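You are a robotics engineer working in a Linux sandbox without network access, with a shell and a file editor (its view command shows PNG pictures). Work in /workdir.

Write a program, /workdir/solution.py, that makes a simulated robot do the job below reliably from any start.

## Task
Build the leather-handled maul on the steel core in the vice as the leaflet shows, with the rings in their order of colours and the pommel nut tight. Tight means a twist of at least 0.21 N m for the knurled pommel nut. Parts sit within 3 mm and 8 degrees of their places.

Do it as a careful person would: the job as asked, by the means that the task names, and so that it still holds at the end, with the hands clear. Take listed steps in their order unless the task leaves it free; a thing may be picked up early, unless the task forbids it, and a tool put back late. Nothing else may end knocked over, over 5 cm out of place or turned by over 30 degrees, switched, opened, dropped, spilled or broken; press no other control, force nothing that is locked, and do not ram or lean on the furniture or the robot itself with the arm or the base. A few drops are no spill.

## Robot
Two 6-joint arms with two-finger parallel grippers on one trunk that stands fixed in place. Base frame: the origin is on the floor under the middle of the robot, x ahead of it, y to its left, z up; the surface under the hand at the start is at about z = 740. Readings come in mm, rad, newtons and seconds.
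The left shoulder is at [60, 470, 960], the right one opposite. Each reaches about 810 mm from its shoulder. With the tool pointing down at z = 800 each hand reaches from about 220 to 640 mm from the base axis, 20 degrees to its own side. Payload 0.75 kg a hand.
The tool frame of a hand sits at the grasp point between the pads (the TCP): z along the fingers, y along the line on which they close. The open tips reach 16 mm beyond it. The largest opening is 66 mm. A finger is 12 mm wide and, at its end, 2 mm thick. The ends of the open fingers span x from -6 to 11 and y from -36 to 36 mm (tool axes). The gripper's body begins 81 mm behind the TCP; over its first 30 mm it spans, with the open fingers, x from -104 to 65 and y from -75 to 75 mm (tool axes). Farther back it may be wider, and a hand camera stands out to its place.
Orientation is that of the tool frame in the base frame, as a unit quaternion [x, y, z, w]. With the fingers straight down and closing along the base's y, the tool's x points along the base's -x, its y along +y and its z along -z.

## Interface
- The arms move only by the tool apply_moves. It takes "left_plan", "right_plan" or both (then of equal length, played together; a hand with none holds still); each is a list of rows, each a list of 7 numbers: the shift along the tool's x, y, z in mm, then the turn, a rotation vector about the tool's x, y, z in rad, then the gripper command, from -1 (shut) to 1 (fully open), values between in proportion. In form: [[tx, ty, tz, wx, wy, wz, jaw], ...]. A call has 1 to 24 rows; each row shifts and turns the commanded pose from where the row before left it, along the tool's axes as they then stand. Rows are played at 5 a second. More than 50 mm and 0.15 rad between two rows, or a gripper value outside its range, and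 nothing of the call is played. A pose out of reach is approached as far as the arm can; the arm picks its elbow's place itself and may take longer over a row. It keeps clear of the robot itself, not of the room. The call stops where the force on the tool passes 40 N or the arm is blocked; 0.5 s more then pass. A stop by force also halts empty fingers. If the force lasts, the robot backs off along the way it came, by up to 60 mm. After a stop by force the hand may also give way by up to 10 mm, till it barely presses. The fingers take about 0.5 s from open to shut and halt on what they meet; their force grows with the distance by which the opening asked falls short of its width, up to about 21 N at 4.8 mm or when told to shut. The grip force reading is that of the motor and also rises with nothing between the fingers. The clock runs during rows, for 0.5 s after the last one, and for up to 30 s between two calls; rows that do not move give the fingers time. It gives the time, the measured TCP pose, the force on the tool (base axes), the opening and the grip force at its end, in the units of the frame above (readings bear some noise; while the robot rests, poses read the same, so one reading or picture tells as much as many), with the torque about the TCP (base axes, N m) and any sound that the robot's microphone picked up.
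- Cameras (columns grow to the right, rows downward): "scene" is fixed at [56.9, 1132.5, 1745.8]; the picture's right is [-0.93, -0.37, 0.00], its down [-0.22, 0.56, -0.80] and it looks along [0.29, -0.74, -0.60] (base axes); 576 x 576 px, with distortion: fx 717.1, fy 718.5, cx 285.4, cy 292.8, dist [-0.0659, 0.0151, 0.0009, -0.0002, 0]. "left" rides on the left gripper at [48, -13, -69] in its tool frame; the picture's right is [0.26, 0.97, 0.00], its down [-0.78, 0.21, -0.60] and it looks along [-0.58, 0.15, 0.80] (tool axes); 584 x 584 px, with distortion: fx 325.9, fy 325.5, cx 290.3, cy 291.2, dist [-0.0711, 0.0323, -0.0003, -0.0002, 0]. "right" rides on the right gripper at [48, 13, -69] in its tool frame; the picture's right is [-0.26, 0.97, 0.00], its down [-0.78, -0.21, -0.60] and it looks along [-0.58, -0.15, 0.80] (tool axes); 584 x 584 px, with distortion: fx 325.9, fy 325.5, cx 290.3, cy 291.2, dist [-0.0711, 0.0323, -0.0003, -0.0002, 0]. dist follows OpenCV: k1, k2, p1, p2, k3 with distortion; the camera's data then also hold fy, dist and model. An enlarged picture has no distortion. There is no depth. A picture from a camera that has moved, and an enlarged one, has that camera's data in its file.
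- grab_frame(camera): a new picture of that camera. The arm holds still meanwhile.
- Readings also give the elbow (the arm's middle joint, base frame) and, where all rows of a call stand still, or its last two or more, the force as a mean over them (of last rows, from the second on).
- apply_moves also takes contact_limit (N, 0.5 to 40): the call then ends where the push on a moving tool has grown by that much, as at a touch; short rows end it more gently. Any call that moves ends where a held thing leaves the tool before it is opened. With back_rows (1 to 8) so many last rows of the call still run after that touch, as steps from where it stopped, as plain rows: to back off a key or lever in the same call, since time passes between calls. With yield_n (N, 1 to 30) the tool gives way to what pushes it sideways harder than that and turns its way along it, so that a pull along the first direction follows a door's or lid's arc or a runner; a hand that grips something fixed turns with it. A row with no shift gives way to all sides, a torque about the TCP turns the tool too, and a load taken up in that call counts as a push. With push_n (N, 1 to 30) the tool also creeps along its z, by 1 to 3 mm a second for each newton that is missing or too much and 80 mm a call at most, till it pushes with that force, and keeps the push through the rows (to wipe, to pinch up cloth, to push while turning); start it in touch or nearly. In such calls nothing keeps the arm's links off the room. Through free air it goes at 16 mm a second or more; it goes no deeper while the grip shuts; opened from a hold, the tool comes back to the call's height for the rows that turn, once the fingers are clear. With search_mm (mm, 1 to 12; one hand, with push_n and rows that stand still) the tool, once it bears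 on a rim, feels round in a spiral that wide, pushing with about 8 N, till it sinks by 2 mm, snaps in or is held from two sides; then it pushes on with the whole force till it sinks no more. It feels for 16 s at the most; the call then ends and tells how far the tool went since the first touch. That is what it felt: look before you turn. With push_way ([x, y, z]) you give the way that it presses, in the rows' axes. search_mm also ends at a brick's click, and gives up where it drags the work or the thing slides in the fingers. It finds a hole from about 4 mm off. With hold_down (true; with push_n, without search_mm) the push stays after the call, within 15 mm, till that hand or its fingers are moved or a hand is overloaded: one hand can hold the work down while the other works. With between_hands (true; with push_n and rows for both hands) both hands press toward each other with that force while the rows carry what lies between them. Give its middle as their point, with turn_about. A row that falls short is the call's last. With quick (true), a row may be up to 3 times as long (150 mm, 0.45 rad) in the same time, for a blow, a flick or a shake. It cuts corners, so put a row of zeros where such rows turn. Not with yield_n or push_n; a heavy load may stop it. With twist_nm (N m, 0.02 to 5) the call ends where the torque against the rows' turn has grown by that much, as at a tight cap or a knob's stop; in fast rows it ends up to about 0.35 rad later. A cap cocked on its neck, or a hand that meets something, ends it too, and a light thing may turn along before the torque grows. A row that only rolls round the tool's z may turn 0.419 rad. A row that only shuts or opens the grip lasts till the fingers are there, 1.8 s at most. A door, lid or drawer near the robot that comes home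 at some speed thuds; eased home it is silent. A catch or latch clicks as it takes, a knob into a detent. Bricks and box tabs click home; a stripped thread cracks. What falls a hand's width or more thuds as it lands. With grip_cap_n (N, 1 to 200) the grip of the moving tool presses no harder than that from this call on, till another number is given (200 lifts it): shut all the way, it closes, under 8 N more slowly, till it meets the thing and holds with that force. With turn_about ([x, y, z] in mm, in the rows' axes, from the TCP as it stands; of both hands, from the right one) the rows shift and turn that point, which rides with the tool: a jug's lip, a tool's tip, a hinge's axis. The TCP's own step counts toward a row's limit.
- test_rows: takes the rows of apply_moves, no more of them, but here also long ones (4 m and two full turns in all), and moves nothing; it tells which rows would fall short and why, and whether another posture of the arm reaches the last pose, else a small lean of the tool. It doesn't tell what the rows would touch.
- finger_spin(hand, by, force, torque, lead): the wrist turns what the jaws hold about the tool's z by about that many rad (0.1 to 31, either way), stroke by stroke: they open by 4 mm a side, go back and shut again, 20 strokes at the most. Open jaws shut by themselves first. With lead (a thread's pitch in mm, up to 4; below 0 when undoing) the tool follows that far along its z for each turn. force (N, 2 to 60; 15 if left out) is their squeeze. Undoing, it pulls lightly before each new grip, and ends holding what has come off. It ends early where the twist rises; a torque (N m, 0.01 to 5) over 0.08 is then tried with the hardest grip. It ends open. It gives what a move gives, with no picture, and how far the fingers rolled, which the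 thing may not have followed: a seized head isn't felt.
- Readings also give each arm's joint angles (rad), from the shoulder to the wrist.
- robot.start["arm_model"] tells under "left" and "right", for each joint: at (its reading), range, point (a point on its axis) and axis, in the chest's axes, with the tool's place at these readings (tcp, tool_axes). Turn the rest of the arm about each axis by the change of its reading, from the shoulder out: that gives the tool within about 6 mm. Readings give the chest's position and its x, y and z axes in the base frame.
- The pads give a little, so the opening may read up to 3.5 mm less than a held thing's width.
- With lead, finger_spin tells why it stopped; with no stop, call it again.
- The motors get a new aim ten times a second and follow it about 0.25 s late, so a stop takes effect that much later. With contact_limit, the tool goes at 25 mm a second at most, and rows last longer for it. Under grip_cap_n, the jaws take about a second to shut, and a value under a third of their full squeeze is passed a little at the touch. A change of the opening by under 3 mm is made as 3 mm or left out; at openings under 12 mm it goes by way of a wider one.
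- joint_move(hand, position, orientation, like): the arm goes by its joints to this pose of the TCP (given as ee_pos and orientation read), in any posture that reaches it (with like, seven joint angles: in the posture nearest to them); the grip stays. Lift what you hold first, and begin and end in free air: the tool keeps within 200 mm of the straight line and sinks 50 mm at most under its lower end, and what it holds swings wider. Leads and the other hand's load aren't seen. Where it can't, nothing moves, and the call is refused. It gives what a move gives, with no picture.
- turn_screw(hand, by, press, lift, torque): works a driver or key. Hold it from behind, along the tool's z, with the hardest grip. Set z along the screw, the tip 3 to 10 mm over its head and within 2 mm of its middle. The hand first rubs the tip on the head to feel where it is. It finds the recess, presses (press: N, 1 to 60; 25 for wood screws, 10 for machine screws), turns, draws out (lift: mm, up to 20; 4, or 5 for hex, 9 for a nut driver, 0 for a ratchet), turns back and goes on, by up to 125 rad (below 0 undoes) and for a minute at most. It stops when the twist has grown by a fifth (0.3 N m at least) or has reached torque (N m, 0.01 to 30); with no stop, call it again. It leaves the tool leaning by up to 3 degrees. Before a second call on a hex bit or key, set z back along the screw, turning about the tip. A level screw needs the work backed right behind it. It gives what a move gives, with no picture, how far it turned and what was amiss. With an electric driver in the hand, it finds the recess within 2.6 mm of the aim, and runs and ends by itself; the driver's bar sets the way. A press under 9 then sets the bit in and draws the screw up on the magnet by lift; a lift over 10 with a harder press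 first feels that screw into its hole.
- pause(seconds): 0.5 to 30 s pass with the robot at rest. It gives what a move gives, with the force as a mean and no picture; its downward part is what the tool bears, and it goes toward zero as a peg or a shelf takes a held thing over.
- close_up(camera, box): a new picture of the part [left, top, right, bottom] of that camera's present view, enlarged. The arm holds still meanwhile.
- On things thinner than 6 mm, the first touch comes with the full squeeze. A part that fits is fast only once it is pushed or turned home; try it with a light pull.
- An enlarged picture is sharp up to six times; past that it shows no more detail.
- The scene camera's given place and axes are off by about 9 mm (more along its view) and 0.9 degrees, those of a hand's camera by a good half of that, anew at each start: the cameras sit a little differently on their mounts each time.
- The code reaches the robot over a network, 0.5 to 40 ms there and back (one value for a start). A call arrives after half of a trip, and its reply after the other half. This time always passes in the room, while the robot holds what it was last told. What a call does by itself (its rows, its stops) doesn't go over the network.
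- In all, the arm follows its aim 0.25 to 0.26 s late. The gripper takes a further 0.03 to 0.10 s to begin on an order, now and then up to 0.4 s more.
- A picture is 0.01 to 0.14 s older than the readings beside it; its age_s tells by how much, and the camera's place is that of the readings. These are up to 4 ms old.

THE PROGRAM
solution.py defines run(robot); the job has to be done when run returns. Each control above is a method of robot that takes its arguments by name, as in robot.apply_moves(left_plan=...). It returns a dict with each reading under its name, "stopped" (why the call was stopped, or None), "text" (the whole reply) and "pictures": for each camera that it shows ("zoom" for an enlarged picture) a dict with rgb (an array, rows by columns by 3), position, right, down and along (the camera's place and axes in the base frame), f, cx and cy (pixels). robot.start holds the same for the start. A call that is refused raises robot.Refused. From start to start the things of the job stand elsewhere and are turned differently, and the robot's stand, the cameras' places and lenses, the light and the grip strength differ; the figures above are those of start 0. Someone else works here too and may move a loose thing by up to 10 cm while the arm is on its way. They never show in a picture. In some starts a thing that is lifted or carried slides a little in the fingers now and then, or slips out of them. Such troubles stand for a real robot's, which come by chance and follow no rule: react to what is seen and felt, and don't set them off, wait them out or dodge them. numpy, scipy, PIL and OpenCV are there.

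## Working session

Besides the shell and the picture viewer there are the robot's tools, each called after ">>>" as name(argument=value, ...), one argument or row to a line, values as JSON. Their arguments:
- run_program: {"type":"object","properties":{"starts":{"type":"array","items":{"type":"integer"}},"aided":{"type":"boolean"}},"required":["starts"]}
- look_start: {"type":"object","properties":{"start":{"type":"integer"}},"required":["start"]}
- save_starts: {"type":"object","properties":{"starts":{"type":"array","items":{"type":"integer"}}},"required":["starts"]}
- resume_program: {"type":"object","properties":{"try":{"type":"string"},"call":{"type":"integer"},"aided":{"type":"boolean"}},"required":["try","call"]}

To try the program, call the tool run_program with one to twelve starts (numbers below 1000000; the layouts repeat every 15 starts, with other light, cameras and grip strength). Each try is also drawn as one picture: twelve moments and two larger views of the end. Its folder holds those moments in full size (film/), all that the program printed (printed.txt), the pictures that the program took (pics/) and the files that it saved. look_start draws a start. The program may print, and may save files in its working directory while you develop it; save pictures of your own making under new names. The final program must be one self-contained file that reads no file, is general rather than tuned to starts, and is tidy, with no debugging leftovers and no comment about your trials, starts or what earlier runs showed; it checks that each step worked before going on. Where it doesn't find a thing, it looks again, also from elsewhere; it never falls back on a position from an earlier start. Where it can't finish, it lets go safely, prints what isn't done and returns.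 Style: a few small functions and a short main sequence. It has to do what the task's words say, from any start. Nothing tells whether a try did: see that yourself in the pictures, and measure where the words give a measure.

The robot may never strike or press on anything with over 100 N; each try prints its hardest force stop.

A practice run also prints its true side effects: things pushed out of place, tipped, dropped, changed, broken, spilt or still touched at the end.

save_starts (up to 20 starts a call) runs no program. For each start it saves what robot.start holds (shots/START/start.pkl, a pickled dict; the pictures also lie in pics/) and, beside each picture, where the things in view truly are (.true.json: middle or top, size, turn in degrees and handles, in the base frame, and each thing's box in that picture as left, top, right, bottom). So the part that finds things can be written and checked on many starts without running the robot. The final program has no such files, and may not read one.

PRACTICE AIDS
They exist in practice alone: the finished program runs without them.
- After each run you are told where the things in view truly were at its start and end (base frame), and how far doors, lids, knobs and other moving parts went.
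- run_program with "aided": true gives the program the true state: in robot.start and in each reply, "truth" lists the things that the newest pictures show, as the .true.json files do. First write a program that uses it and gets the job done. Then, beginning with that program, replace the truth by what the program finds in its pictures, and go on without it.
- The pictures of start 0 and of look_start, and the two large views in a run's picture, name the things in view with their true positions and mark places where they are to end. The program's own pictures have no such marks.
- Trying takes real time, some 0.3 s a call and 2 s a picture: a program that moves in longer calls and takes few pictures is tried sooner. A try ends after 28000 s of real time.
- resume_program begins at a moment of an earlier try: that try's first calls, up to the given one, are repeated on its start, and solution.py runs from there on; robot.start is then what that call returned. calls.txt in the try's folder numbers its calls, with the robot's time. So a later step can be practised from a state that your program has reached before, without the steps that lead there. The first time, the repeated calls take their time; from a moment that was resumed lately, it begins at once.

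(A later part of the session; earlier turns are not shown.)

```bash
cd /workdir; ls; wc -l src/*.py; cat build.sh; cat src/a_head.py src/b_view.py
```

```text
base.py
brief.py
build.sh
calls.py
chk.py
colstat.py
cores.pkl
cores.py
design.py
dev
devlib.py
exp1.py
exp2.py
exp3.py
holes.py
kfit.py
kin0.py
lag.py
mont.py
old
pics
runs
shots
show.py
solution.py
src
start0
tba.py
tcal.py
tcore.py
tdet.py
tfit.py
thand.py
tplan.py
tplay.py
tset.py
v
vis.py
   94 src/a_head.py
  147 src/b_view.py
   57 src/b_wfit.py
  167 src/c_arm.py
  124 src/d_survey.py
  148 src/e_plan.py
  378 src/f_job.py
 1115 total
#!/bin/bash
# usage: build.sh [experiment file]   (no argument: final program, "rec": final program recorded)
cd /workdir
if [ -z "$1" ]; then cat src/*.py > solution.py
elif [ "$1" = rec ]; then cat src/*.py dev/rec.py > solution.py
else cat src/*.py "$@" dev/rec.py > solution.py; fi
python -c "import ast;ast.parse(open('solution.py').read())"
"""Builds the leather-handled maul on the steel core in the vice. Lengths in mm, angles in rad."""
from collections import Counter, namedtuple
from itertools import product, takewhile

import cv2
import numpy as np
from scipy.ndimage import map_coordinates
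from scipy.optimize import least_squares
from scipy.spatial.transform import Rotation

BENCH = 740.0
UP = np.array([0.0, 0.0, 1.0])
BORE, PITCH = 5.4, 1.5
CORE_RADIUS, CORE_TOP, THREAD_LENGTH, COLLAR_TOP = 5.0, BENCH + 249, 14.0, BENCH + 34


class Shape:
    """A round part: its colour class, the height at which it is held, and its rims as (radius, height)."""

    def __init__(self, colour, hold, *rims):
        self.colour, self.hold, self.rims = colour, hold, rims
        self.radius, self.wall = max(rims)
        self.top, self.height = rims[-1]
        self.opening = min(2 * self.radius + 12, 66)
        self.reversible = rims[0][0] == self.top


SHAPES = {
    "washer": Shape("brass", 5.0, (23, 0), (24, 1), (24, 8), (23, 9)),
    "head": Shape("pale", 48.0, (25, 0), (27, 2), (27, 68), (25, 70)),
    "ferrule": Shape("brass", 4.5, (22, 0.3), (22, 7), (14, 16)),
    "brown ring": Shape("brown", 6.5, (14.5, 0.3), (14.5, 13.9)),
    "black ring": Shape("black", 6.5, (16, 0.3), (16, 13.9)),
    "teal ring": Shape("teal", 6.5, (17, 0.3), (17, 13.9)),
    "red ring": Shape("red", 6.5, (17.5, 0.3), (17.5, 13.9)),
    "butt ring": Shape("pale", 5.0, (16.7, 0), (18, 1.3), (18, 8.7), (16.7, 10)),
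    "nut": Shape("brass", 10.0, (14, 0), (15, 1), (15, 16.5), (11, 20.5), (5, 22.6)),
}
LEAFLET = ["washer", "head", "ferrule", "brown ring", "black ring", "teal ring", "red ring",
           "teal ring", "black ring", "brown ring", "butt ring", "nut"]


class Trouble(Exception):
    """A step that did not work."""


def expect(condition, trouble):
    if not condition:
        raise Trouble(trouble)


# ---------------------------------------------------------------- geometry

def turn(vector):
    return Rotation.from_rotvec(vector).as_matrix()


def unit(vector):
    return vector / np.linalg.norm(vector, axis=-1, keepdims=True)


def frame(axes=np.eye(3), origin=0.0):
    pose = np.zeros(np.shape(axes)[:-2] + (4, 4))
    pose[..., :3, :3], pose[..., :3, 3], pose[..., 3, 3] = axes, origin, 1
    return pose


def upright(foot):
    return frame(origin=foot)


def wrap(angle):
    return (angle + np.pi) % (2 * np.pi) - np.pi


def nudge(turn_and_shift):
    return frame(turn(turn_and_shift[:3]), turn_and_shift[3:])


def moved(pose, shift):
    return frame(pose[:3, :3], pose[:3, 3] + shift)


def apply(pose, points):
    """A point or a list of points, given in a frame or in each of a stack of frames, as seen from outside."""
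    placed = np.atleast_2d(points) @ pose[..., :3, :3].swapaxes(-1, -2) + pose[..., None, :3, 3]
    return placed if np.ndim(points) == 2 else placed[..., 0, :]


def circle(radius, height, count=24, start=0.0, end=2 * np.pi):
    angle = start + (np.arange(count) + 0.5) / count * (end - start)
    return np.c_[radius * np.cos(angle), radius * np.sin(angle), np.full(count, float(height))]


# ---------------------------------------------------------------- pictures

class View:
    """A picture with its lens, the arm that took it and the camera's place (origin, axes)."""

    def __init__(self, picture, arm, joints):
        self.rgb = np.asarray(picture["rgb"], np.uint8)
        self.focal = np.array([picture["f"], picture.get("fy", picture["f"])])
        self.centre = np.array([picture["cx"], picture["cy"]])
        self.dist = np.array(picture.get("dist", np.zeros(5)), float)
        self.arm, self.joints = arm, joints
        self.locate()

    def locate(self):
        pose = self.arm.camera(self.joints)
        self.axes, self.origin = pose[:3, :3], pose[:3, 3]

    def pixels(self, points):
        local = (points - self.origin) @ self.axes
        flat = np.clip(local[..., :2] / np.maximum(local[..., 2:], 1.0), -3, 3)
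        x, y, (k1, k2, p1, p2, _) = flat[..., :1], flat[..., 1:], self.dist
        r2 = x * x + y * y
        bent = flat * (1 + k1 * r2 + k2 * r2 * r2 + 2 * (p1 * y + p2 * x)) + r2 * [p2, p1]
        return bent * self.focal + self.centre

    def flat(self, pixels):
        """Pixels as slopes of their rays in the camera's axes."""
        lens = np.array([[self.focal[0], 0, self.centre[0]], [0, self.focal[1], self.centre[1]], [0, 0, 1]])
        return cv2.undistortPoints(np.asarray(pixels, float).reshape(-1, 1, 2), lens, self.dist).reshape(-1, 2)

    def on_plane(self, flat, height):
        rays = np.c_[flat, np.ones(len(flat))] @ self.axes.T
        return self.origin + rays * (height - self.origin[2]) / np.minimum(rays[:, 2:], -1e-3)

    def scale(self, point):
        """Pixels to a millimetre at this point."""
        return self.focal[0] / max((point - self.origin) @ self.axes[:, 2], 30.0)

    def sample(self, image, points):
        """The image's values at points in space, or at pixels."""
        at = np.moveaxis(self.pixels(points) if points.shape[-1] == 3 else points, -1, 0)[::-1]
        layers = [map_coordinates(layer, at, np.float32, 1, cval=np.nan) for layer in np.atleast_3d(image).transpose(2, 0, 1)]
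        return np.stack(layers, -1) if image.ndim == 3 else layers[0]

    def contrast(self, inner, outer):
        """How unlike the picture is at two sets of points, with strong edges toned down."""
        return np.sqrt(np.linalg.norm(np.nan_to_num(self.sample(self.rgb, outer) - self.sample(self.rgb, inner)), axis=-1))

    def colours(self):
        """One mask for each colour class, judged against the wood of the bench."""
        red, green, blue = np.log(cv2.GaussianBlur(np.float32(self.rgb), (0, 0), 0.8) + 4).transpose(2, 0, 1)
        tint = np.dstack([red - green, blue - green, green])
        wood = (abs(tint[..., 0] - 0.33) < 0.22) & (abs(tint[..., 1] + 0.38) < 0.25)
        usual = np.median(tint[wood], axis=0) if wood.any() else np.array([0.31, -0.35, 4.4])
        wood &= (abs(tint - usual)[..., :2] < 0.15).all(2)
        weight = cv2.blur(wood.astype(np.float32), (151, 151))[..., None]
        local = (cv2.blur(tint * wood[..., None], (151, 151)) + 0.03 * usual) / (weight + 0.03)
        red, blue, light = (tint - local).transpose(2, 0, 1)
        grey = (red < -0.1) & (red > -0.5) & (blue > 0.05)
        masks = {"brass": (red + blue < -0.28) & (blue < 0.05), "pale": grey & (light > -0.35),
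                 "black": (red > -0.5) & (red < 0.05) & (blue > 0.1) & (light < -0.35),
                 "brown": (red > 0.18) & (red - blue > 0.33) & (blue < 0.02), "red": (red > 0.45) & (blue >= 0.02),
                 "teal": (red < -0.7) & (blue > 0.2), "green": (red < -0.5) & (blue > 0) & (light < 0.1)}
        masks["any"] = np.any(list(masks.values()), axis=0)
        masks["light"] = np.log(self.rgb.max(2) + 6.0)
        return {name: mask.astype(np.float32) for name, mask in masks.items()}


def facing(view, places, points):
    """The points round each place, with their x pointing away from the camera."""
    away = unit((places - view.origin) * [1, 1, 0])[:, None]
    return places[:, None] + points[:, :1] * away + points[:, 1:2] * np.cross(UP, away) + points[:, 2:] * UP


def likeness(view, masks, kind, places):
    """How much it looks as if that part stood at each of the places: 0 to 1."""
    shape = SHAPES[kind]

    def seen(image, points, unseen=0.0):
        return np.nan_to_num(view.sample(image, facing(view, places, points)), nan=unseen)

    face = circle((BORE + shape.top) / 2, shape.height)
    edge = circle(shape.radius - 1.5, shape.wall)
    around = np.r_[circle(shape.radius + 2, shape.wall, 10, -1.9, 1.9), circle(shape.radius + 2, 0, 10, 1.3, 5.0),
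                   circle(shape.top + 3, shape.height, 4, -0.7, 0.7)]
    mask = masks[shape.colour]
    score = seen(mask, np.r_[face, edge]).mean(1) * (1 - seen(mask + masks["any"], around, 1).mean(1) / 2)
    if kind == "nut":
        return score * seen(mask, circle(3, shape.height, 6)).mean(1) ** 0.3
    bright = masks["light"]
    rim = np.percentile(seen(bright, circle(BORE + 2, shape.height, 12)), 20, axis=1)
    hole = np.percentile(seen(bright, circle(BORE - 2, shape.height, 8), 9), 80, axis=1)
    return score * np.clip((rim - hole) / 0.35, 0, 1)


def best_near(score, start, reach, levels=3, count=7):
    """The best point of ever finer grids round the start; an axis without reach stays as it is."""
    reach = np.array(reach, float)
    for _ in range(levels):
        grid = np.stack(np.meshgrid(*[np.linspace(-r, r, count if r else 1) for r in reach]), -1).reshape(-1, len(reach))
        scores = score(start + grid)
        start, reach = start + grid[scores.argmax()], reach * 2 / (count - 1)
    return start, scores.max()


def centre_on_hole(view, top):
    """The middle of the dark hole near that point of a part's top."""
    rim = np.clip(1.0 / view.scale(top), 0.4, 2.0)

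    def darkness(tops):
        inside, outside = (view.sample(view.rgb, tops[:, None] + circle(BORE + side, 0, 32)).max(2) for side in (-rim, rim))
        step = np.nan_to_num(outside - inside)
        return (np.sign(step) * np.sqrt(abs(step))).mean(1)

    return best_near(darkness, top, [4, 4, 0], 4)[0]


Sighting = namedtuple("Sighting", "view kind score flat")


def find_parts(view, kinds=SHAPES):
    """The parts that stand on the bench in this picture, each with the ray to the middle of its top."""
    masks, found = view.colours(), []
    size = view.scale(view.origin * [1, 1, 0] + BENCH * UP + 150 * view.axes[:, 2] * [1, 1, 0])
    step, width = max(2, int(1.5 * size)), max(5, int(12 * size))
    for kind in kinds:
        shape = SHAPES[kind]
        rows, columns = np.nonzero(cv2.blur(masks[shape.colour], (width, width))[::step, ::step] > 0.2)
        if not len(rows):
            continue
        places = view.on_plane(view.flat(np.c_[columns, rows] * step), BENCH + shape.height) - shape.height * UP
        places = places[(abs(places[:, 0] - 460) < 330) & (abs(places[:, 1]) < 620)
                        & (unit(view.origin - places)[:, 2] > 0.45)]
        places = places[np.nan_to_num(view.sample(masks[shape.colour], facing(
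            view, places, circle(shape.radius + 9, shape.height / 2, 8)))).mean(1) < 0.6]
        scores = likeness(view, masks, kind, places)
        while len(scores) and scores.max() > 0.4:
            best = places[scores.argmax()]
            found.append((scores.max(), kind, best + shape.height * UP))
            scores[np.linalg.norm(places - best, axis=1) < 25] = 0
    kept = []
    for score, kind, top in sorted(found, key=lambda entry: -entry[0] + 0.3 * (entry[1] == "nut")):
        if all(np.linalg.norm(view.pixels(top) - view.pixels(other)) > 20 * view.scale(top) for _, _, other in kept):
            kept.append((score, kind, top if kind == "nut" else centre_on_hole(view, top)))
    return [Sighting(view, kind, score, view.flat(view.pixels(top))[0]) for score, kind, top in kept]
```

```bash
cd /workdir; cat src/b_wfit.py src/c_arm.py
```

```text
def body(shape, count=36):
    """Points on the rims of a part, in its own frame."""
    return np.concatenate([circle(radius, height, count) for radius, height in shape.rims])


def resting(shape, axes):
    """The frame of a part turned that way that rests on a level plane, from the point of the plane under its middle."""
    lowest = (body(shape) @ axes[..., 2, :, None]).min(-2)
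    return frame(axes, np.concatenate([-axes[..., :2, 2] * shape.height / 2, -lowest], -1))


def outline(view, shape, poses, blur):
    """Pixels just inside and just outside the part's outline, for each of its poses."""
    ways, rays = circle(1, 0, 120)[:, :2], circle(1, 0, 60)[:, :2]
    rims = view.pixels(apply(poses, body(shape)))
    middles = rims.mean(1, keepdims=True)
    extent = ((rims - middles) @ ways.T).max(1)
    edge = middles + rays * (extent[:, None] / np.maximum(rays @ ways.T, 1e-3)).min(2)[..., None]
    side = max(1.2, blur * view.scale(poses[0, :3, 3])) * rays
    return edge - side, edge + side


def outline_score(view, shape, poses, blur):
    """How well the part's outline and the hole that faces the camera lie on edges of the picture, for each pose."""
    from_top = apply(np.linalg.inv(poses), view.origin)[:, 2] > shape.height / 2
    faces = poses @ upright(np.outer(from_top, shape.height * UP))
    hole = view.contrast(*(apply(faces, circle(BORE + way * max(blur, 0.5), 0)) for way in (-1, 1))).mean(1)
    return view.contrast(*outline(view, shape, poses, blur)).mean(1) + 0.3 * hole * ~(from_top & (shape.top < BORE))


def fit_outline(views, shape, pose, reach, shares=(0.6, 0.4, 0.15)):
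    """The pose near this one that fits the pictures best. Reach: shifts along its axes and turns about x and y."""
    def changed(changes):
        axes, middle = turn(changes[:, 3:] @ np.eye(2, 3) * 0.03), shape.hold * UP
        return pose @ frame(axes, middle - axes @ middle + changes[:, :3])

    def score(changes, blur):
        fit = np.mean([outline_score(view, shape, changed(changes), blur) for view in views], axis=0)
        return fit - 0.12 * np.log1p(changes ** 2).sum(1)

    dice, fits = np.random.default_rng(0), []
    for share in shares:
        changes = dice.normal(size=(240, 5)) * reach * share
        for blur in 2 * share * 0.7 ** np.arange(9):
            kept = changes[score(changes, blur).argsort()[-24:]]
            changes = np.r_[kept, kept[-6:].mean(0) + dice.normal(size=(140, 24)) @ (kept - kept.mean(0)) / 4.5]
        fits.append(kept[-1])
    return changed(np.array(fits))[score(np.array(fits), 0.25).argmax()]


def distinctness(views, shape, pose):
    """How many times better the outline fits in this pose than some way beside it."""
    poses = np.array([pose] + [moved(pose, shift) for shift in circle(9, 0, 12)])
    scores = np.mean([outline_score(view, shape, poses, 0.25) for view in views], axis=0)
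    return scores[0] / max(np.median(scores[1:]), 1.0)


# ---------------------------------------------------------------- arms

UPPER_ARM, FOREARM, HAND = 305.9, 300.0, 200.0
LOWEST = np.array([-3.0, -1.5, 0.15, -2.9, 0.25, -2.9])
HIGHEST = np.array([3.0, 1.40, 2.8, 2.9, 2.17, 2.9])
# How far the readings may be off: six joints, the arm's foot (turn, shift) and its camera (turn, shift).
DOUBT = np.repeat([0.03, 0.06, 0.01, 6.0, 0.01, 4.0], 3)
WIDEST = 66.0
PINCH = np.array([4.0, 0.0, 14.5])  # where the fingertips, which toe in, hold a thing


def limb(roll, pitch, length):
    axes = turn(np.multiply.outer(roll, UP)) @ turn(np.multiply.outer(pitch, [0, 1, 0]))
    return frame(axes, axes[..., 2] * length)


def chain(joints):
    """The frames of elbow, wrist and tool as seen from the shoulder."""
    swing, lean, bend, twist, pitch, roll = joints.T
    elbow = limb(swing, lean, UPPER_ARM)
    wrist = elbow @ limb(0, bend, FOREARM)
    return elbow, wrist, wrist @ limb(twist, pitch, HAND) @ limb(roll, 0, 0)


def solve(tool):
    """The joints for a tool frame as seen from the shoulder; out of reach, the elbow is straight."""
    x, y, z = tool[:3, 3] - HAND * tool[:3, 2]
    bend = np.arccos(np.clip((x * x + y * y + z * z - UPPER_ARM ** 2 - FOREARM ** 2) / (2 * UPPER_ARM * FOREARM), -1, 1))
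    swing = np.arctan2(y, x)
    lean = np.arctan2(np.hypot(x, y), z) - np.arctan2(FOREARM * np.sin(bend), UPPER_ARM + FOREARM * np.cos(bend))
    rest = limb(swing, lean + bend, 0)[:3, :3].T @ tool[:3, :3]
    return np.array([swing, lean, bend, np.arctan2(rest[1, 2], rest[0, 2]), np.arccos(np.clip(rest[2, 2], -1, 1)),
                     np.arctan2(rest[2, 1], -rest[2, 0])])


def lead(joints, way):
    """How far the command must lie beyond these readings, for the sag and for friction that way."""
    out = np.hypot(*chain(joints)[1][:2, 3])
    return (np.array([0, -3.5 - 0.03 * out, -10, 0, -2, 0]) + way * np.array([4.5, 3 + 0.017 * out, 6, 0, 0, 0])) / 1000


def rows_through(postures):
    """The shifts and turns that take the tool from each posture to the next."""
    poses = chain(np.array(postures))[2]
    steps = np.linalg.inv(poses[:-1]) @ poses[1:]
    return np.c_[steps[:, :3, 3], Rotation.from_matrix(steps[:, :3, :3]).as_rotvec()]


def camera_axes(picture):
    return Rotation.from_matrix(np.c_[picture["right"], picture["down"], picture["along"]]).as_matrix()


def heading(tool):
    """Where the fingers point, as seen from above."""
    return np.arctan2(-tool[0, 1], tool[1, 1])


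class Arm:
    """One arm: where its readings say it is, where it truly is, and how to get it somewhere else."""

    def __init__(self, robot, side):
        self.robot, self.side, self.reply = robot, side, robot.start
        self.sign = 1 if side == "left" else -1
        self.shoulder = np.add(robot.start["chest position"], robot.start["arm_model"][side]["point"][1]).round()
        self.errors, self.way, self.jaw = np.zeros(len(DOUBT)), np.zeros(6), 1.0
        self.ahead = lead(self.joints(), self.way)
        self.mount = frame(self.read_pose()[:3, :3].T @ camera_axes(robot.start["pictures"][side]),
                           [48, -13 * self.sign, -69])

    def read(self, name):
        return np.array(self.reply[f"{self.side}_{name}"], float)

    def read_pose(self):
        return frame(Rotation.from_quat(self.read("orientation")).as_matrix(), self.read("ee_pos") - self.shoulder)

    def joints(self):
        return solve(self.read_pose())

    def frames(self, joints):
        """The true frames of elbow, wrist and tool at these joint readings."""
        foot = moved(nudge(self.errors[6:12]), self.shoulder)
        return [foot @ link for link in chain(joints + self.errors[:6])]

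    def tool(self, joints=None):
        return self.frames(self.joints() if joints is None else joints)[2]

    def camera(self, joints):
        return self.tool(joints) @ self.mount @ nudge(self.errors[12:])

    def joints_for(self, tool):
        """The joint readings that truly put the tool there, or None where it is out of reach."""
        joints = solve(np.linalg.inv(moved(nudge(self.errors[6:12]), self.shoulder)) @ tool)
        readings = joints - self.errors[:6]
        return readings if joints[2] > 0.1 and (readings > LOWEST).all() and (readings < HIGHEST).all() else None

    def look(self, box=None):
        """A picture from the hand's camera, or an enlarged part of it."""
        picture = (self.robot.grab_frame(camera=self.side)["pictures"][self.side] if box is None else
                   self.robot.close_up(camera=self.side, box=[int(edge) for edge in box])["pictures"]["zoom"])
        joints = solve(frame(camera_axes(picture) @ self.mount[:3, :3].T, self.read_pose()[:3, 3]))
        return View(picture, self, joints)

    def close_look(self, point, radius):
        """An enlarged picture of all within that distance of the point."""
        whole = View(self.robot.start["pictures"][self.side], self, self.joints())
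        half = min(radius * whole.scale(point), len(whole.rgb) / 2)
        middle = np.clip(whole.pixels(point), half, len(whole.rgb) - half)
        return self.look(np.r_[middle - half, middle + half])

    def send(self, rows, **options):
        """Plays rows of shifts and turns. False where the robot stopped on the way."""
        for first in range(0, len(rows), 24):
            plan = [[*map(float, row), self.jaw] for row in rows[first:first + 24]]
            self.reply = self.robot.apply_moves(**{self.side + "_plan": plan}, **options)
            if self.reply["stopped"]:
                self.way, self.ahead = np.zeros((2, 6))
                return False
        return True

    def move(self, postures, step=35.0, **options):
        """Goes through these joint readings, leading each joint by its sag and friction."""
        before = self.joints()
        commands = [before + self.ahead]
        for posture in postures:
            self.way = np.where(abs(posture - before) > 0.002, np.sign(posture - before), self.way)
            self.ahead = lead(posture, self.way)
            goal = posture + self.ahead
            shift, angle = 8 * np.linalg.norm(rows_through(np.linspace(commands[-1], goal, 9)).reshape(8, 2, 3), axis=2).max(0)
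            count = int(max(shift / step, angle / 0.125, abs(goal - commands[-1]).max() / 0.18)) + 1
            commands += list(np.linspace(commands[-1], goal, count + 1)[1:])
            before = posture
        return self.send(rows_through(commands + commands[-1:] * 3), **options)

    def glide(self, tool, step=20.0):
        """Goes to that pose along a straight line."""
        postures = straight(self, [frame(tool[:3, :3], self.tool()[:3, 3]), tool], 15)
        expect(postures, f"the {self.side} hand cannot reach there")
        return self.move(postures[1:], step)

    def settle(self, tool, tolerance=1.2):
        """Shifts the hand till the fingertips are within the tolerance of their place in that pose."""
        for _ in range(6):
            miss = apply(tool, PINCH) - apply(self.tool(), PINCH)
            posture = self.joints_for(moved(self.tool(), 0.9 * miss))
            if posture is None or np.linalg.norm(miss) < tolerance:
                return
            self.move([posture])

    def feel_down(self, width):
        """Presses gently straight down and feels round in a spiral that wide, till the load sinks no more."""
        self.send(np.zeros((3, 6)), push_n=5, search_mm=width, push_way=(-self.tool()[2, :3]).tolist())

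    def twist(self, point, angle, **options):
        """Turns the tool clockwise about the upright through the point, sinking as the thread does."""
        tool = moved(self.tool(), -point)
        postures = [self.joints_for(frame(turn(-share * UP), point - share * PITCH / (2 * np.pi) * UP) @ tool)
                    for share in np.linspace(0, angle, int(angle / 0.11) + 2)[1:]]
        return self.move(list(takewhile(lambda posture: posture is not None, postures)), **options)

    def grip(self, opening):
        self.jaw = float(np.clip(2 * opening / WIDEST - 1, -1, 1))
        self.send(np.zeros((3, 6)))

    def holds(self, shape):
        return self.jaw == -1 and -4.5 < self.read("finger_gap") - 2 * shape.radius < 2
```

```bash
cd /workdir; cat src/d_survey.py src/e_plan.py
```

```text
# ---------------------------------------------------------------- survey

# Postures of the left arm (mirrored for the right), high over the bench and unlike each other.
PARK = np.array([0.0, -0.5, 1.7, 0.0, 1.6, 0.0])
SURVEY = np.array([[-0.5, -0.6, 1.8, 0.0, 1.45, 0.0], [-1.0, 0.5, 1.0, -0.25, 2.05, -0.55],
                   [-1.35, 0.3, 1.2, 0.4, 1.3, -0.9], [-1.2, 0.7, 0.55, 0.0, 1.9, -0.5],
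                   [-0.85, 0.8, 0.6, 0.65, 1.5, 2.0], [-0.45, 0.6, 0.6, 0.4, 2.05, 1.45],
                   [-0.2, 0.8, 0.55, -0.7, 2.0, -1.35], [0.0, 0.5, 1.1, -0.65, 1.3, -1.85],
                   [-0.25, 0.55, 0.95, -0.5, 1.45, 1.15], [0.55, -0.4, 1.75, -0.7, 1.85, 1.6]])


class Part:
    """A part with its frame, the sightings that frame rests on, and how it sits in the hand that holds it."""

    def __init__(self, kind, pose, sightings=()):
        self.kind, self.shape, self.pose, self.sightings = kind, SHAPES[kind], pose, list(sightings)
        self.arm = self.grasp = None

    @property
    def foot(self):
        return self.pose[:3, 3]

    def stands(self):
        return self.pose[2, 2] > 0.98

    def in_hand(self):
        """The frame of the part while it is held."""
        return self.arm.tool() @ self.grasp


def foot_of(sighting):
    height = SHAPES[sighting.kind].height
    return sighting.view.on_plane(sighting.flat[None], BENCH + height)[0] - height * UP


def gather(sightings, kind, gate):
    """The places where most pictures agree on a part of that kind, as many as the leaflet has."""
    pool, parts = [sighting for sighting in sightings if sighting.kind == kind], []
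    while pool and len(parts) < LEAFLET.count(kind):
        feet = np.array([foot_of(sighting) for sighting in pool])
        near = np.linalg.norm(feet[:, None] - feet, axis=2) < gate
        group = near[(near @ [sighting.score - 0.3 for sighting in pool]).argmax()]
        parts.append(Part(kind, upright(np.median(feet[group], axis=0)), [s for s, inside in zip(pool, group) if inside]))
        pool = [s for s, foot in zip(pool, feet) if np.linalg.norm(foot - parts[-1].foot) > max(gate, 25)]
    return parts


def adjust(arms, parts, slack):
    """Fits the errors of both arms and the parts' places to all sightings; slack is in pixels."""
    pairs = [(number, sighting) for number, part in enumerate(parts) for sighting in part.sightings]
    numbers = np.array([number for number, _ in pairs])
    owners = np.array([arms.index(sighting.view.arm) for _, sighting in pairs])
    joints = np.array([sighting.view.joints for _, sighting in pairs])
    flats = np.array([sighting.flat for _, sighting in pairs])
    weights = np.array([[60 if sighting.kind == "nut" else 326] for _, sighting in pairs])
    heights = [BENCH + part.shape.height for part in parts]

    def misses(values):
        cameras = np.zeros((len(pairs), 4, 4))
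        for index, (arm, errors) in enumerate(zip(arms, values[:36].reshape(2, -1))):
            arm.errors = errors * DOUBT
            cameras[owners == index] = arm.camera(joints[owners == index])
        tops = np.c_[values[36:].reshape(-1, 2), heights][numbers]
        local = np.einsum("nij,ni->nj", cameras[:, :3, :3], tops - cameras[:, :3, 3])
        return np.r_[((local[:, :2] / local[:, 2:] - flats) * weights).ravel() / slack, values[:36] / 2]

    start = np.concatenate([arm.errors / DOUBT for arm in arms] + [part.foot[:2] for part in parts])
    values = least_squares(misses, start, loss="cauchy", x_scale="jac", max_nfev=25, ftol=1e-5).x
    left_over = misses(values)[:-36] * slack
    for part, place in zip(parts, values[36:].reshape(-1, 2)):
        part.pose = upright(np.r_[place, BENCH])
    return np.linalg.norm(left_over.reshape(-1, 2), axis=1)


def calibrate(arms, views):
    """Finds the parts and the arms' errors together, beginning with the parts that are one of a kind."""
    sightings = [sighting for view in views for sighting in find_parts(view)]
    for gate, slack, most in ((150, 20, 1), (60, 5, 1), (30, 2, 2), (12, 0.6, 2)):
        parts = [part for kind in SHAPES if LEAFLET.count(kind) <= most for part in gather(sightings, kind, gate)]
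        misses = adjust(arms, parts, slack)
        for view in views:
            view.locate()
    return parts, misses


def tip_outline(side):
    """The outline of the core's threaded tip (x away from the camera), that far outside its true edge."""
    walls = [[0, way * (CORE_RADIUS + side), -depth] for way in (-1, 1) for depth in np.linspace(2, THREAD_LENGTH - 1, 10)]
    return np.r_[walls, circle(CORE_RADIUS - 0.6 + side, side / 2 - 0.3, 10, -1.2, 1.2),
                 circle(CORE_RADIUS + side / 2, -THREAD_LENGTH - side, 6, 2.2, 4.1)]


def core_score(views, outline, blur):
    def score(tips):
        sides = [max(0.8 / view.scale(tips[0]), blur) for view in views]
        return np.mean([view.contrast(facing(view, tips, outline(-side)), facing(view, tips, outline(side))).mean(1)
                        for view, side in zip(views, sides)], axis=0)
    return score


def find_core(views):
    """The middle of the core's top: over the green vice, where the edges of shaft and tip fit all pictures."""
    def shaft(side):
        return np.array([[0, way * (CORE_RADIUS + side), -depth] for way in (-1, 1) for depth in range(4, 190, 8)])

    grid = np.stack(np.meshgrid(np.arange(250, 700, 4.0), np.arange(-400, 400, 4.0), BENCH + 20), -1)[:, :, 0]
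    green = cv2.blur(np.nan_to_num([view.sample(view.colours()["green"], grid) for view in views]).mean(0), (21, 33))
    if green.max() < 0.08:
        raise Trouble("the vice is not in sight")
    tip = np.r_[grid[np.unravel_index(green.argmax(), green.shape)][:2], CORE_TOP]
    tip = best_near(core_score(views, shaft, 1.0), tip, [24, 24, 0], 1, 25)[0]
    return best_near(core_score(views, tip_outline, 0.3), tip, [2.5, 2.5, 4], 3)[0]


def survey(arms, postures):
    views = []
    for arm in arms:
        for posture in postures:
            arm.move([posture * [arm.sign, 1, 1, arm.sign, 1, arm.sign]])
            views.append(arm.look())
        arm.move([PARK])
    return views


# ---------------------------------------------------------------- planning

CRUISE = CORE_TOP + 45  # the lowest point of hand and load travels this high
LEAFLET_FRONT, STAND_FRONT, STAND_TOP = 707.0, 190.0, BENCH + 92
# Boxes as (x, y, z) from and to. A finger's y counts from its inner face.
FINGER_BOXES = np.array([[-5, 0, 6, 11, 6, 16], [-13, 0, -12, 15, 14, 6], [-25, 0, -40, 21, 25, -12],
                         [-31, 0, -80, 28, 28, -40]], float)
BODY_BOXES = np.array([[-38, -76, -110, 30, 76, -79], [18, -26, -97, 65, 26, -70], [-102, -23, -125, -78, 23, -93],
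                       [-112, -23, -135, -38, 23, -106], [-42, -32, -230, 25, 32, -110]], float)
FOREARM_BOXES = np.array([[-32, -32, -330, 32, 32, 25]], float)
CORNERS = np.array([[x, y, z] for x in (0, 3) for y in (1, 4) for z in (2, 5)])


def obstacles(tip, parts):
    """Points on all that the arm must keep off: the core, the vice, the other kit and the parts."""
    foot = np.r_[tip[:2], BENCH]
    points = [foot + circle(CORE_RADIUS, height, 4) for height in np.linspace(40, tip[2] - BENCH, 14)]
    for x_from, x_to, y_from, y_to, height in ((-40, 40, -65, 65, 12), (-25, 25, -40, 40, 36), (-25, 25, -68, -62, 30),
                                               (-65, 145, -440, -362, 18)):
        xs, ys = (np.linspace(a, b, int((b - a) / 16) + 2) for a, b in ((x_from, x_to), (y_from, y_to)))
        points.append(foot + [[x, y, height] for x in xs for y in ys])
    for part in parts:
        heights = np.linspace(0, part.shape.height, 2 + int(part.shape.height / 25))
        points += [apply(part.pose, circle(part.shape.radius, height, 10)) for height in heights]
    return np.concatenate(points)


def clearance(arm, postures, opening, points, load=None):
    """The least room that hand, forearm and load have from the points, the bench, the leaflets and the robot's stand."""
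    _, wrists, tools = arm.frames(np.array(postures))
    finger = FINGER_BOXES + np.tile([0, opening / 2, 0], 2)
    hand = np.r_[finger, finger[:, [0, 4, 2, 3, 1, 5]] * np.tile([1, -1, 1], 2), BODY_BOXES]
    solids = [(tools, hand), (wrists, FOREARM_BOXES)]
    if load is not None:
        radius, height = load.shape.radius, load.shape.height
        solids.append((tools @ load.grasp, np.array([[-radius, -radius, 0, radius, radius, height]])))
    lowest = apply(tools, hand[:, CORNERS].reshape(-1, 3))[..., 2].reshape(len(tools), -1, 8).min((0, 2)) - BENCH
    room = lowest[-len(BODY_BOXES):].min() if lowest.min() > -2.5 else lowest.min()
    for poses, boxes in solids:
        x, _, z = apply(poses, boxes[:, CORNERS].reshape(-1, 3)).T
        room = min(room, (LEAFLET_FRONT + 0.4 * (z - BENCH) - x).min(), np.maximum(x - STAND_FRONT, z - STAND_TOP).min())
        local = apply(np.linalg.inv(poses), points).reshape(-1, 3)
        local = local[((local > boxes[:, :3].min(0) - 30) & (local < boxes[:, 3:].max(0) + 30)).all(1), None]
        room = min(room, np.maximum(boxes[:, :3] - local, local - boxes[:, 3:]).max(2).min(initial=30))
    return room


def grasp_at(height, tilt):
    """The frame of an upright part as seen from the tool, with the fingertips at that height on it."""
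    axes = turn([0, np.pi - tilt, 0])
    return np.linalg.inv(frame(axes, height * UP - axes @ PINCH))


def holding(pose, spin, grasp):
    """The tool pose in which a part held that way has this frame, turned so far about its axis."""
    return pose @ frame(turn(spin * UP)) @ np.linalg.inv(grasp)


def bearing(arm, point):
    return np.arctan2(*(point - arm.shoulder)[1::-1])


def straight(arm, poses, step=25.0):
    """Postures along straight lines through poses of like orientation; None where the arm cannot follow."""
    path = [poses[0]]
    for start, end in zip(poses, poses[1:]):
        path += list(np.linspace(start, end, int(np.linalg.norm(end - start) / step) + 2)[1:])
    postures = []
    for pose in path:
        postures.append(arm.joints_for(pose))
        if postures[-1] is None or abs(postures[-1] - postures[-2:][0]).max() > 0.8:
            return None
    return postures


def raised(arm, posture, height):
    """A posture with the fingertips at that height, over this one or drawn in toward the shoulder."""
    tool = arm.tool(posture)
    inward, rise = unit((arm.shoulder - tool[:3, 3]) * [1, 1, 0]), max(0, height - apply(tool, PINCH)[2]) * UP
    above = (arm.joints_for(moved(tool, rise + pull * inward)) for pull in (0, 30, 60, 100))
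    return next((joints for joints in above if joints is not None), posture - [0, 0.6, 0, 0, 0, 0])


def route(arm, start, goal, opening, points, load=None):
    """The postures to pass for the shortest way with room to spare, or else the roomiest, and that room."""
    hang = 0 if load is None else load.shape.hold + load.shape.radius / 2
    first, last = raised(arm, start, CRUISE + hang), raised(arm, goal, CRUISE + hang)
    best = [], -np.inf
    for stops in ([], [first], [last], [first, last], [first, PARK, last], [raised(arm, start, BENCH + 150), PARK, last]):
        way = [start, *stops, goal]
        postures = np.concatenate([np.linspace(a, b, int(abs(a - b) @ [35, 35, 25, 10, 10, 5]) + 2) for a, b in zip(way, way[1:])])
        room = min(clearance(arm, postures, opening, points, load), apply(arm.tool(postures), PINCH)[:, 2].min() - BENCH - 15)
        if room > best[1] + 3:
            best = way[1:], room
        if room > 22:
            break
    return best


Approach = namedtuple("Approach", "cost arm grasp goal hover")


def approach(arm, pose, grasp, lift, back, opening, points):
    """The best way round to hold a part in that pose, coming from a place so much higher and farther back."""
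    goals = [holding(pose, spin, grasp) for spin in np.radians(range(0, 360, 10))]
    efforts = [abs(wrap(heading(goal) - bearing(arm, pose[:3, 3]))) + 3 * abs(goal[2, 1]) for goal in goals]
    best = None
    for effort, goal in sorted(zip(efforts, goals), key=lambda option: option[0]):
        if best and best.cost < effort:
            break
        hover = moved(goal, lift * UP - back * goal[:3, 2])
        postures = goal[2, 2] < -0.3 and abs(goal[2, 1]) < 0.55 and straight(arm, [goal, hover])
        if not postures:
            continue
        upward = np.linspace(postures[-1], raised(arm, postures[-1], CRUISE), 10)
        room = min(clearance(arm, postures, opening, points), clearance(arm, upward, opening, points))
        strain = np.maximum(0, np.r_[0.5 - np.min(postures, 0)[[2, 4]], np.max(postures, 0)[1] - 1.3])
        cost = effort + max(0, 12 - room) ** 2 / 15 + 5 * strain.sum()
        if room > 1 and (not best or cost < best.cost):
            best = Approach(cost, arm, grasp, goal, hover)
    return best


def picks(arms, part, tilts, points):
    """The ways to take hold of a part with the fingers at these tilts to its axis."""
    shape, poses = part.shape, [part.pose]
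    if shape.reversible and not part.stands():
        poses.append(part.pose @ frame(turn([0, np.pi, 0]), shape.height * UP))
    ways = (approach(arm, pose, grasp_at(shape.hold, tilt), 35, 45, shape.opening, points)
            for arm, pose, tilt in product(arms, poses, tilts))
    return [way for way in ways if way]


def cheapest(ways):
    return min(filter(None, ways), key=lambda way: way.cost, default=None)


def sweep(arm, foot, grasp):
    """The first heading and the angle of the widest clockwise stroke round that foot that the arm makes with ease."""
    def easy(spin):
        joints = arm.joints_for(holding(upright(foot), spin, grasp))
        return joints is not None and joints[2] > 0.45 and 0.45 < joints[4] < HIGHEST[4] - 0.1

    middle, offsets = bearing(arm, foot), np.radians(range(5, 56, 5))
    left, right = (max(takewhile(lambda offset: easy(middle + way * offset), offsets), default=0) for way in (1, -1))
    return middle + left, left + right
```

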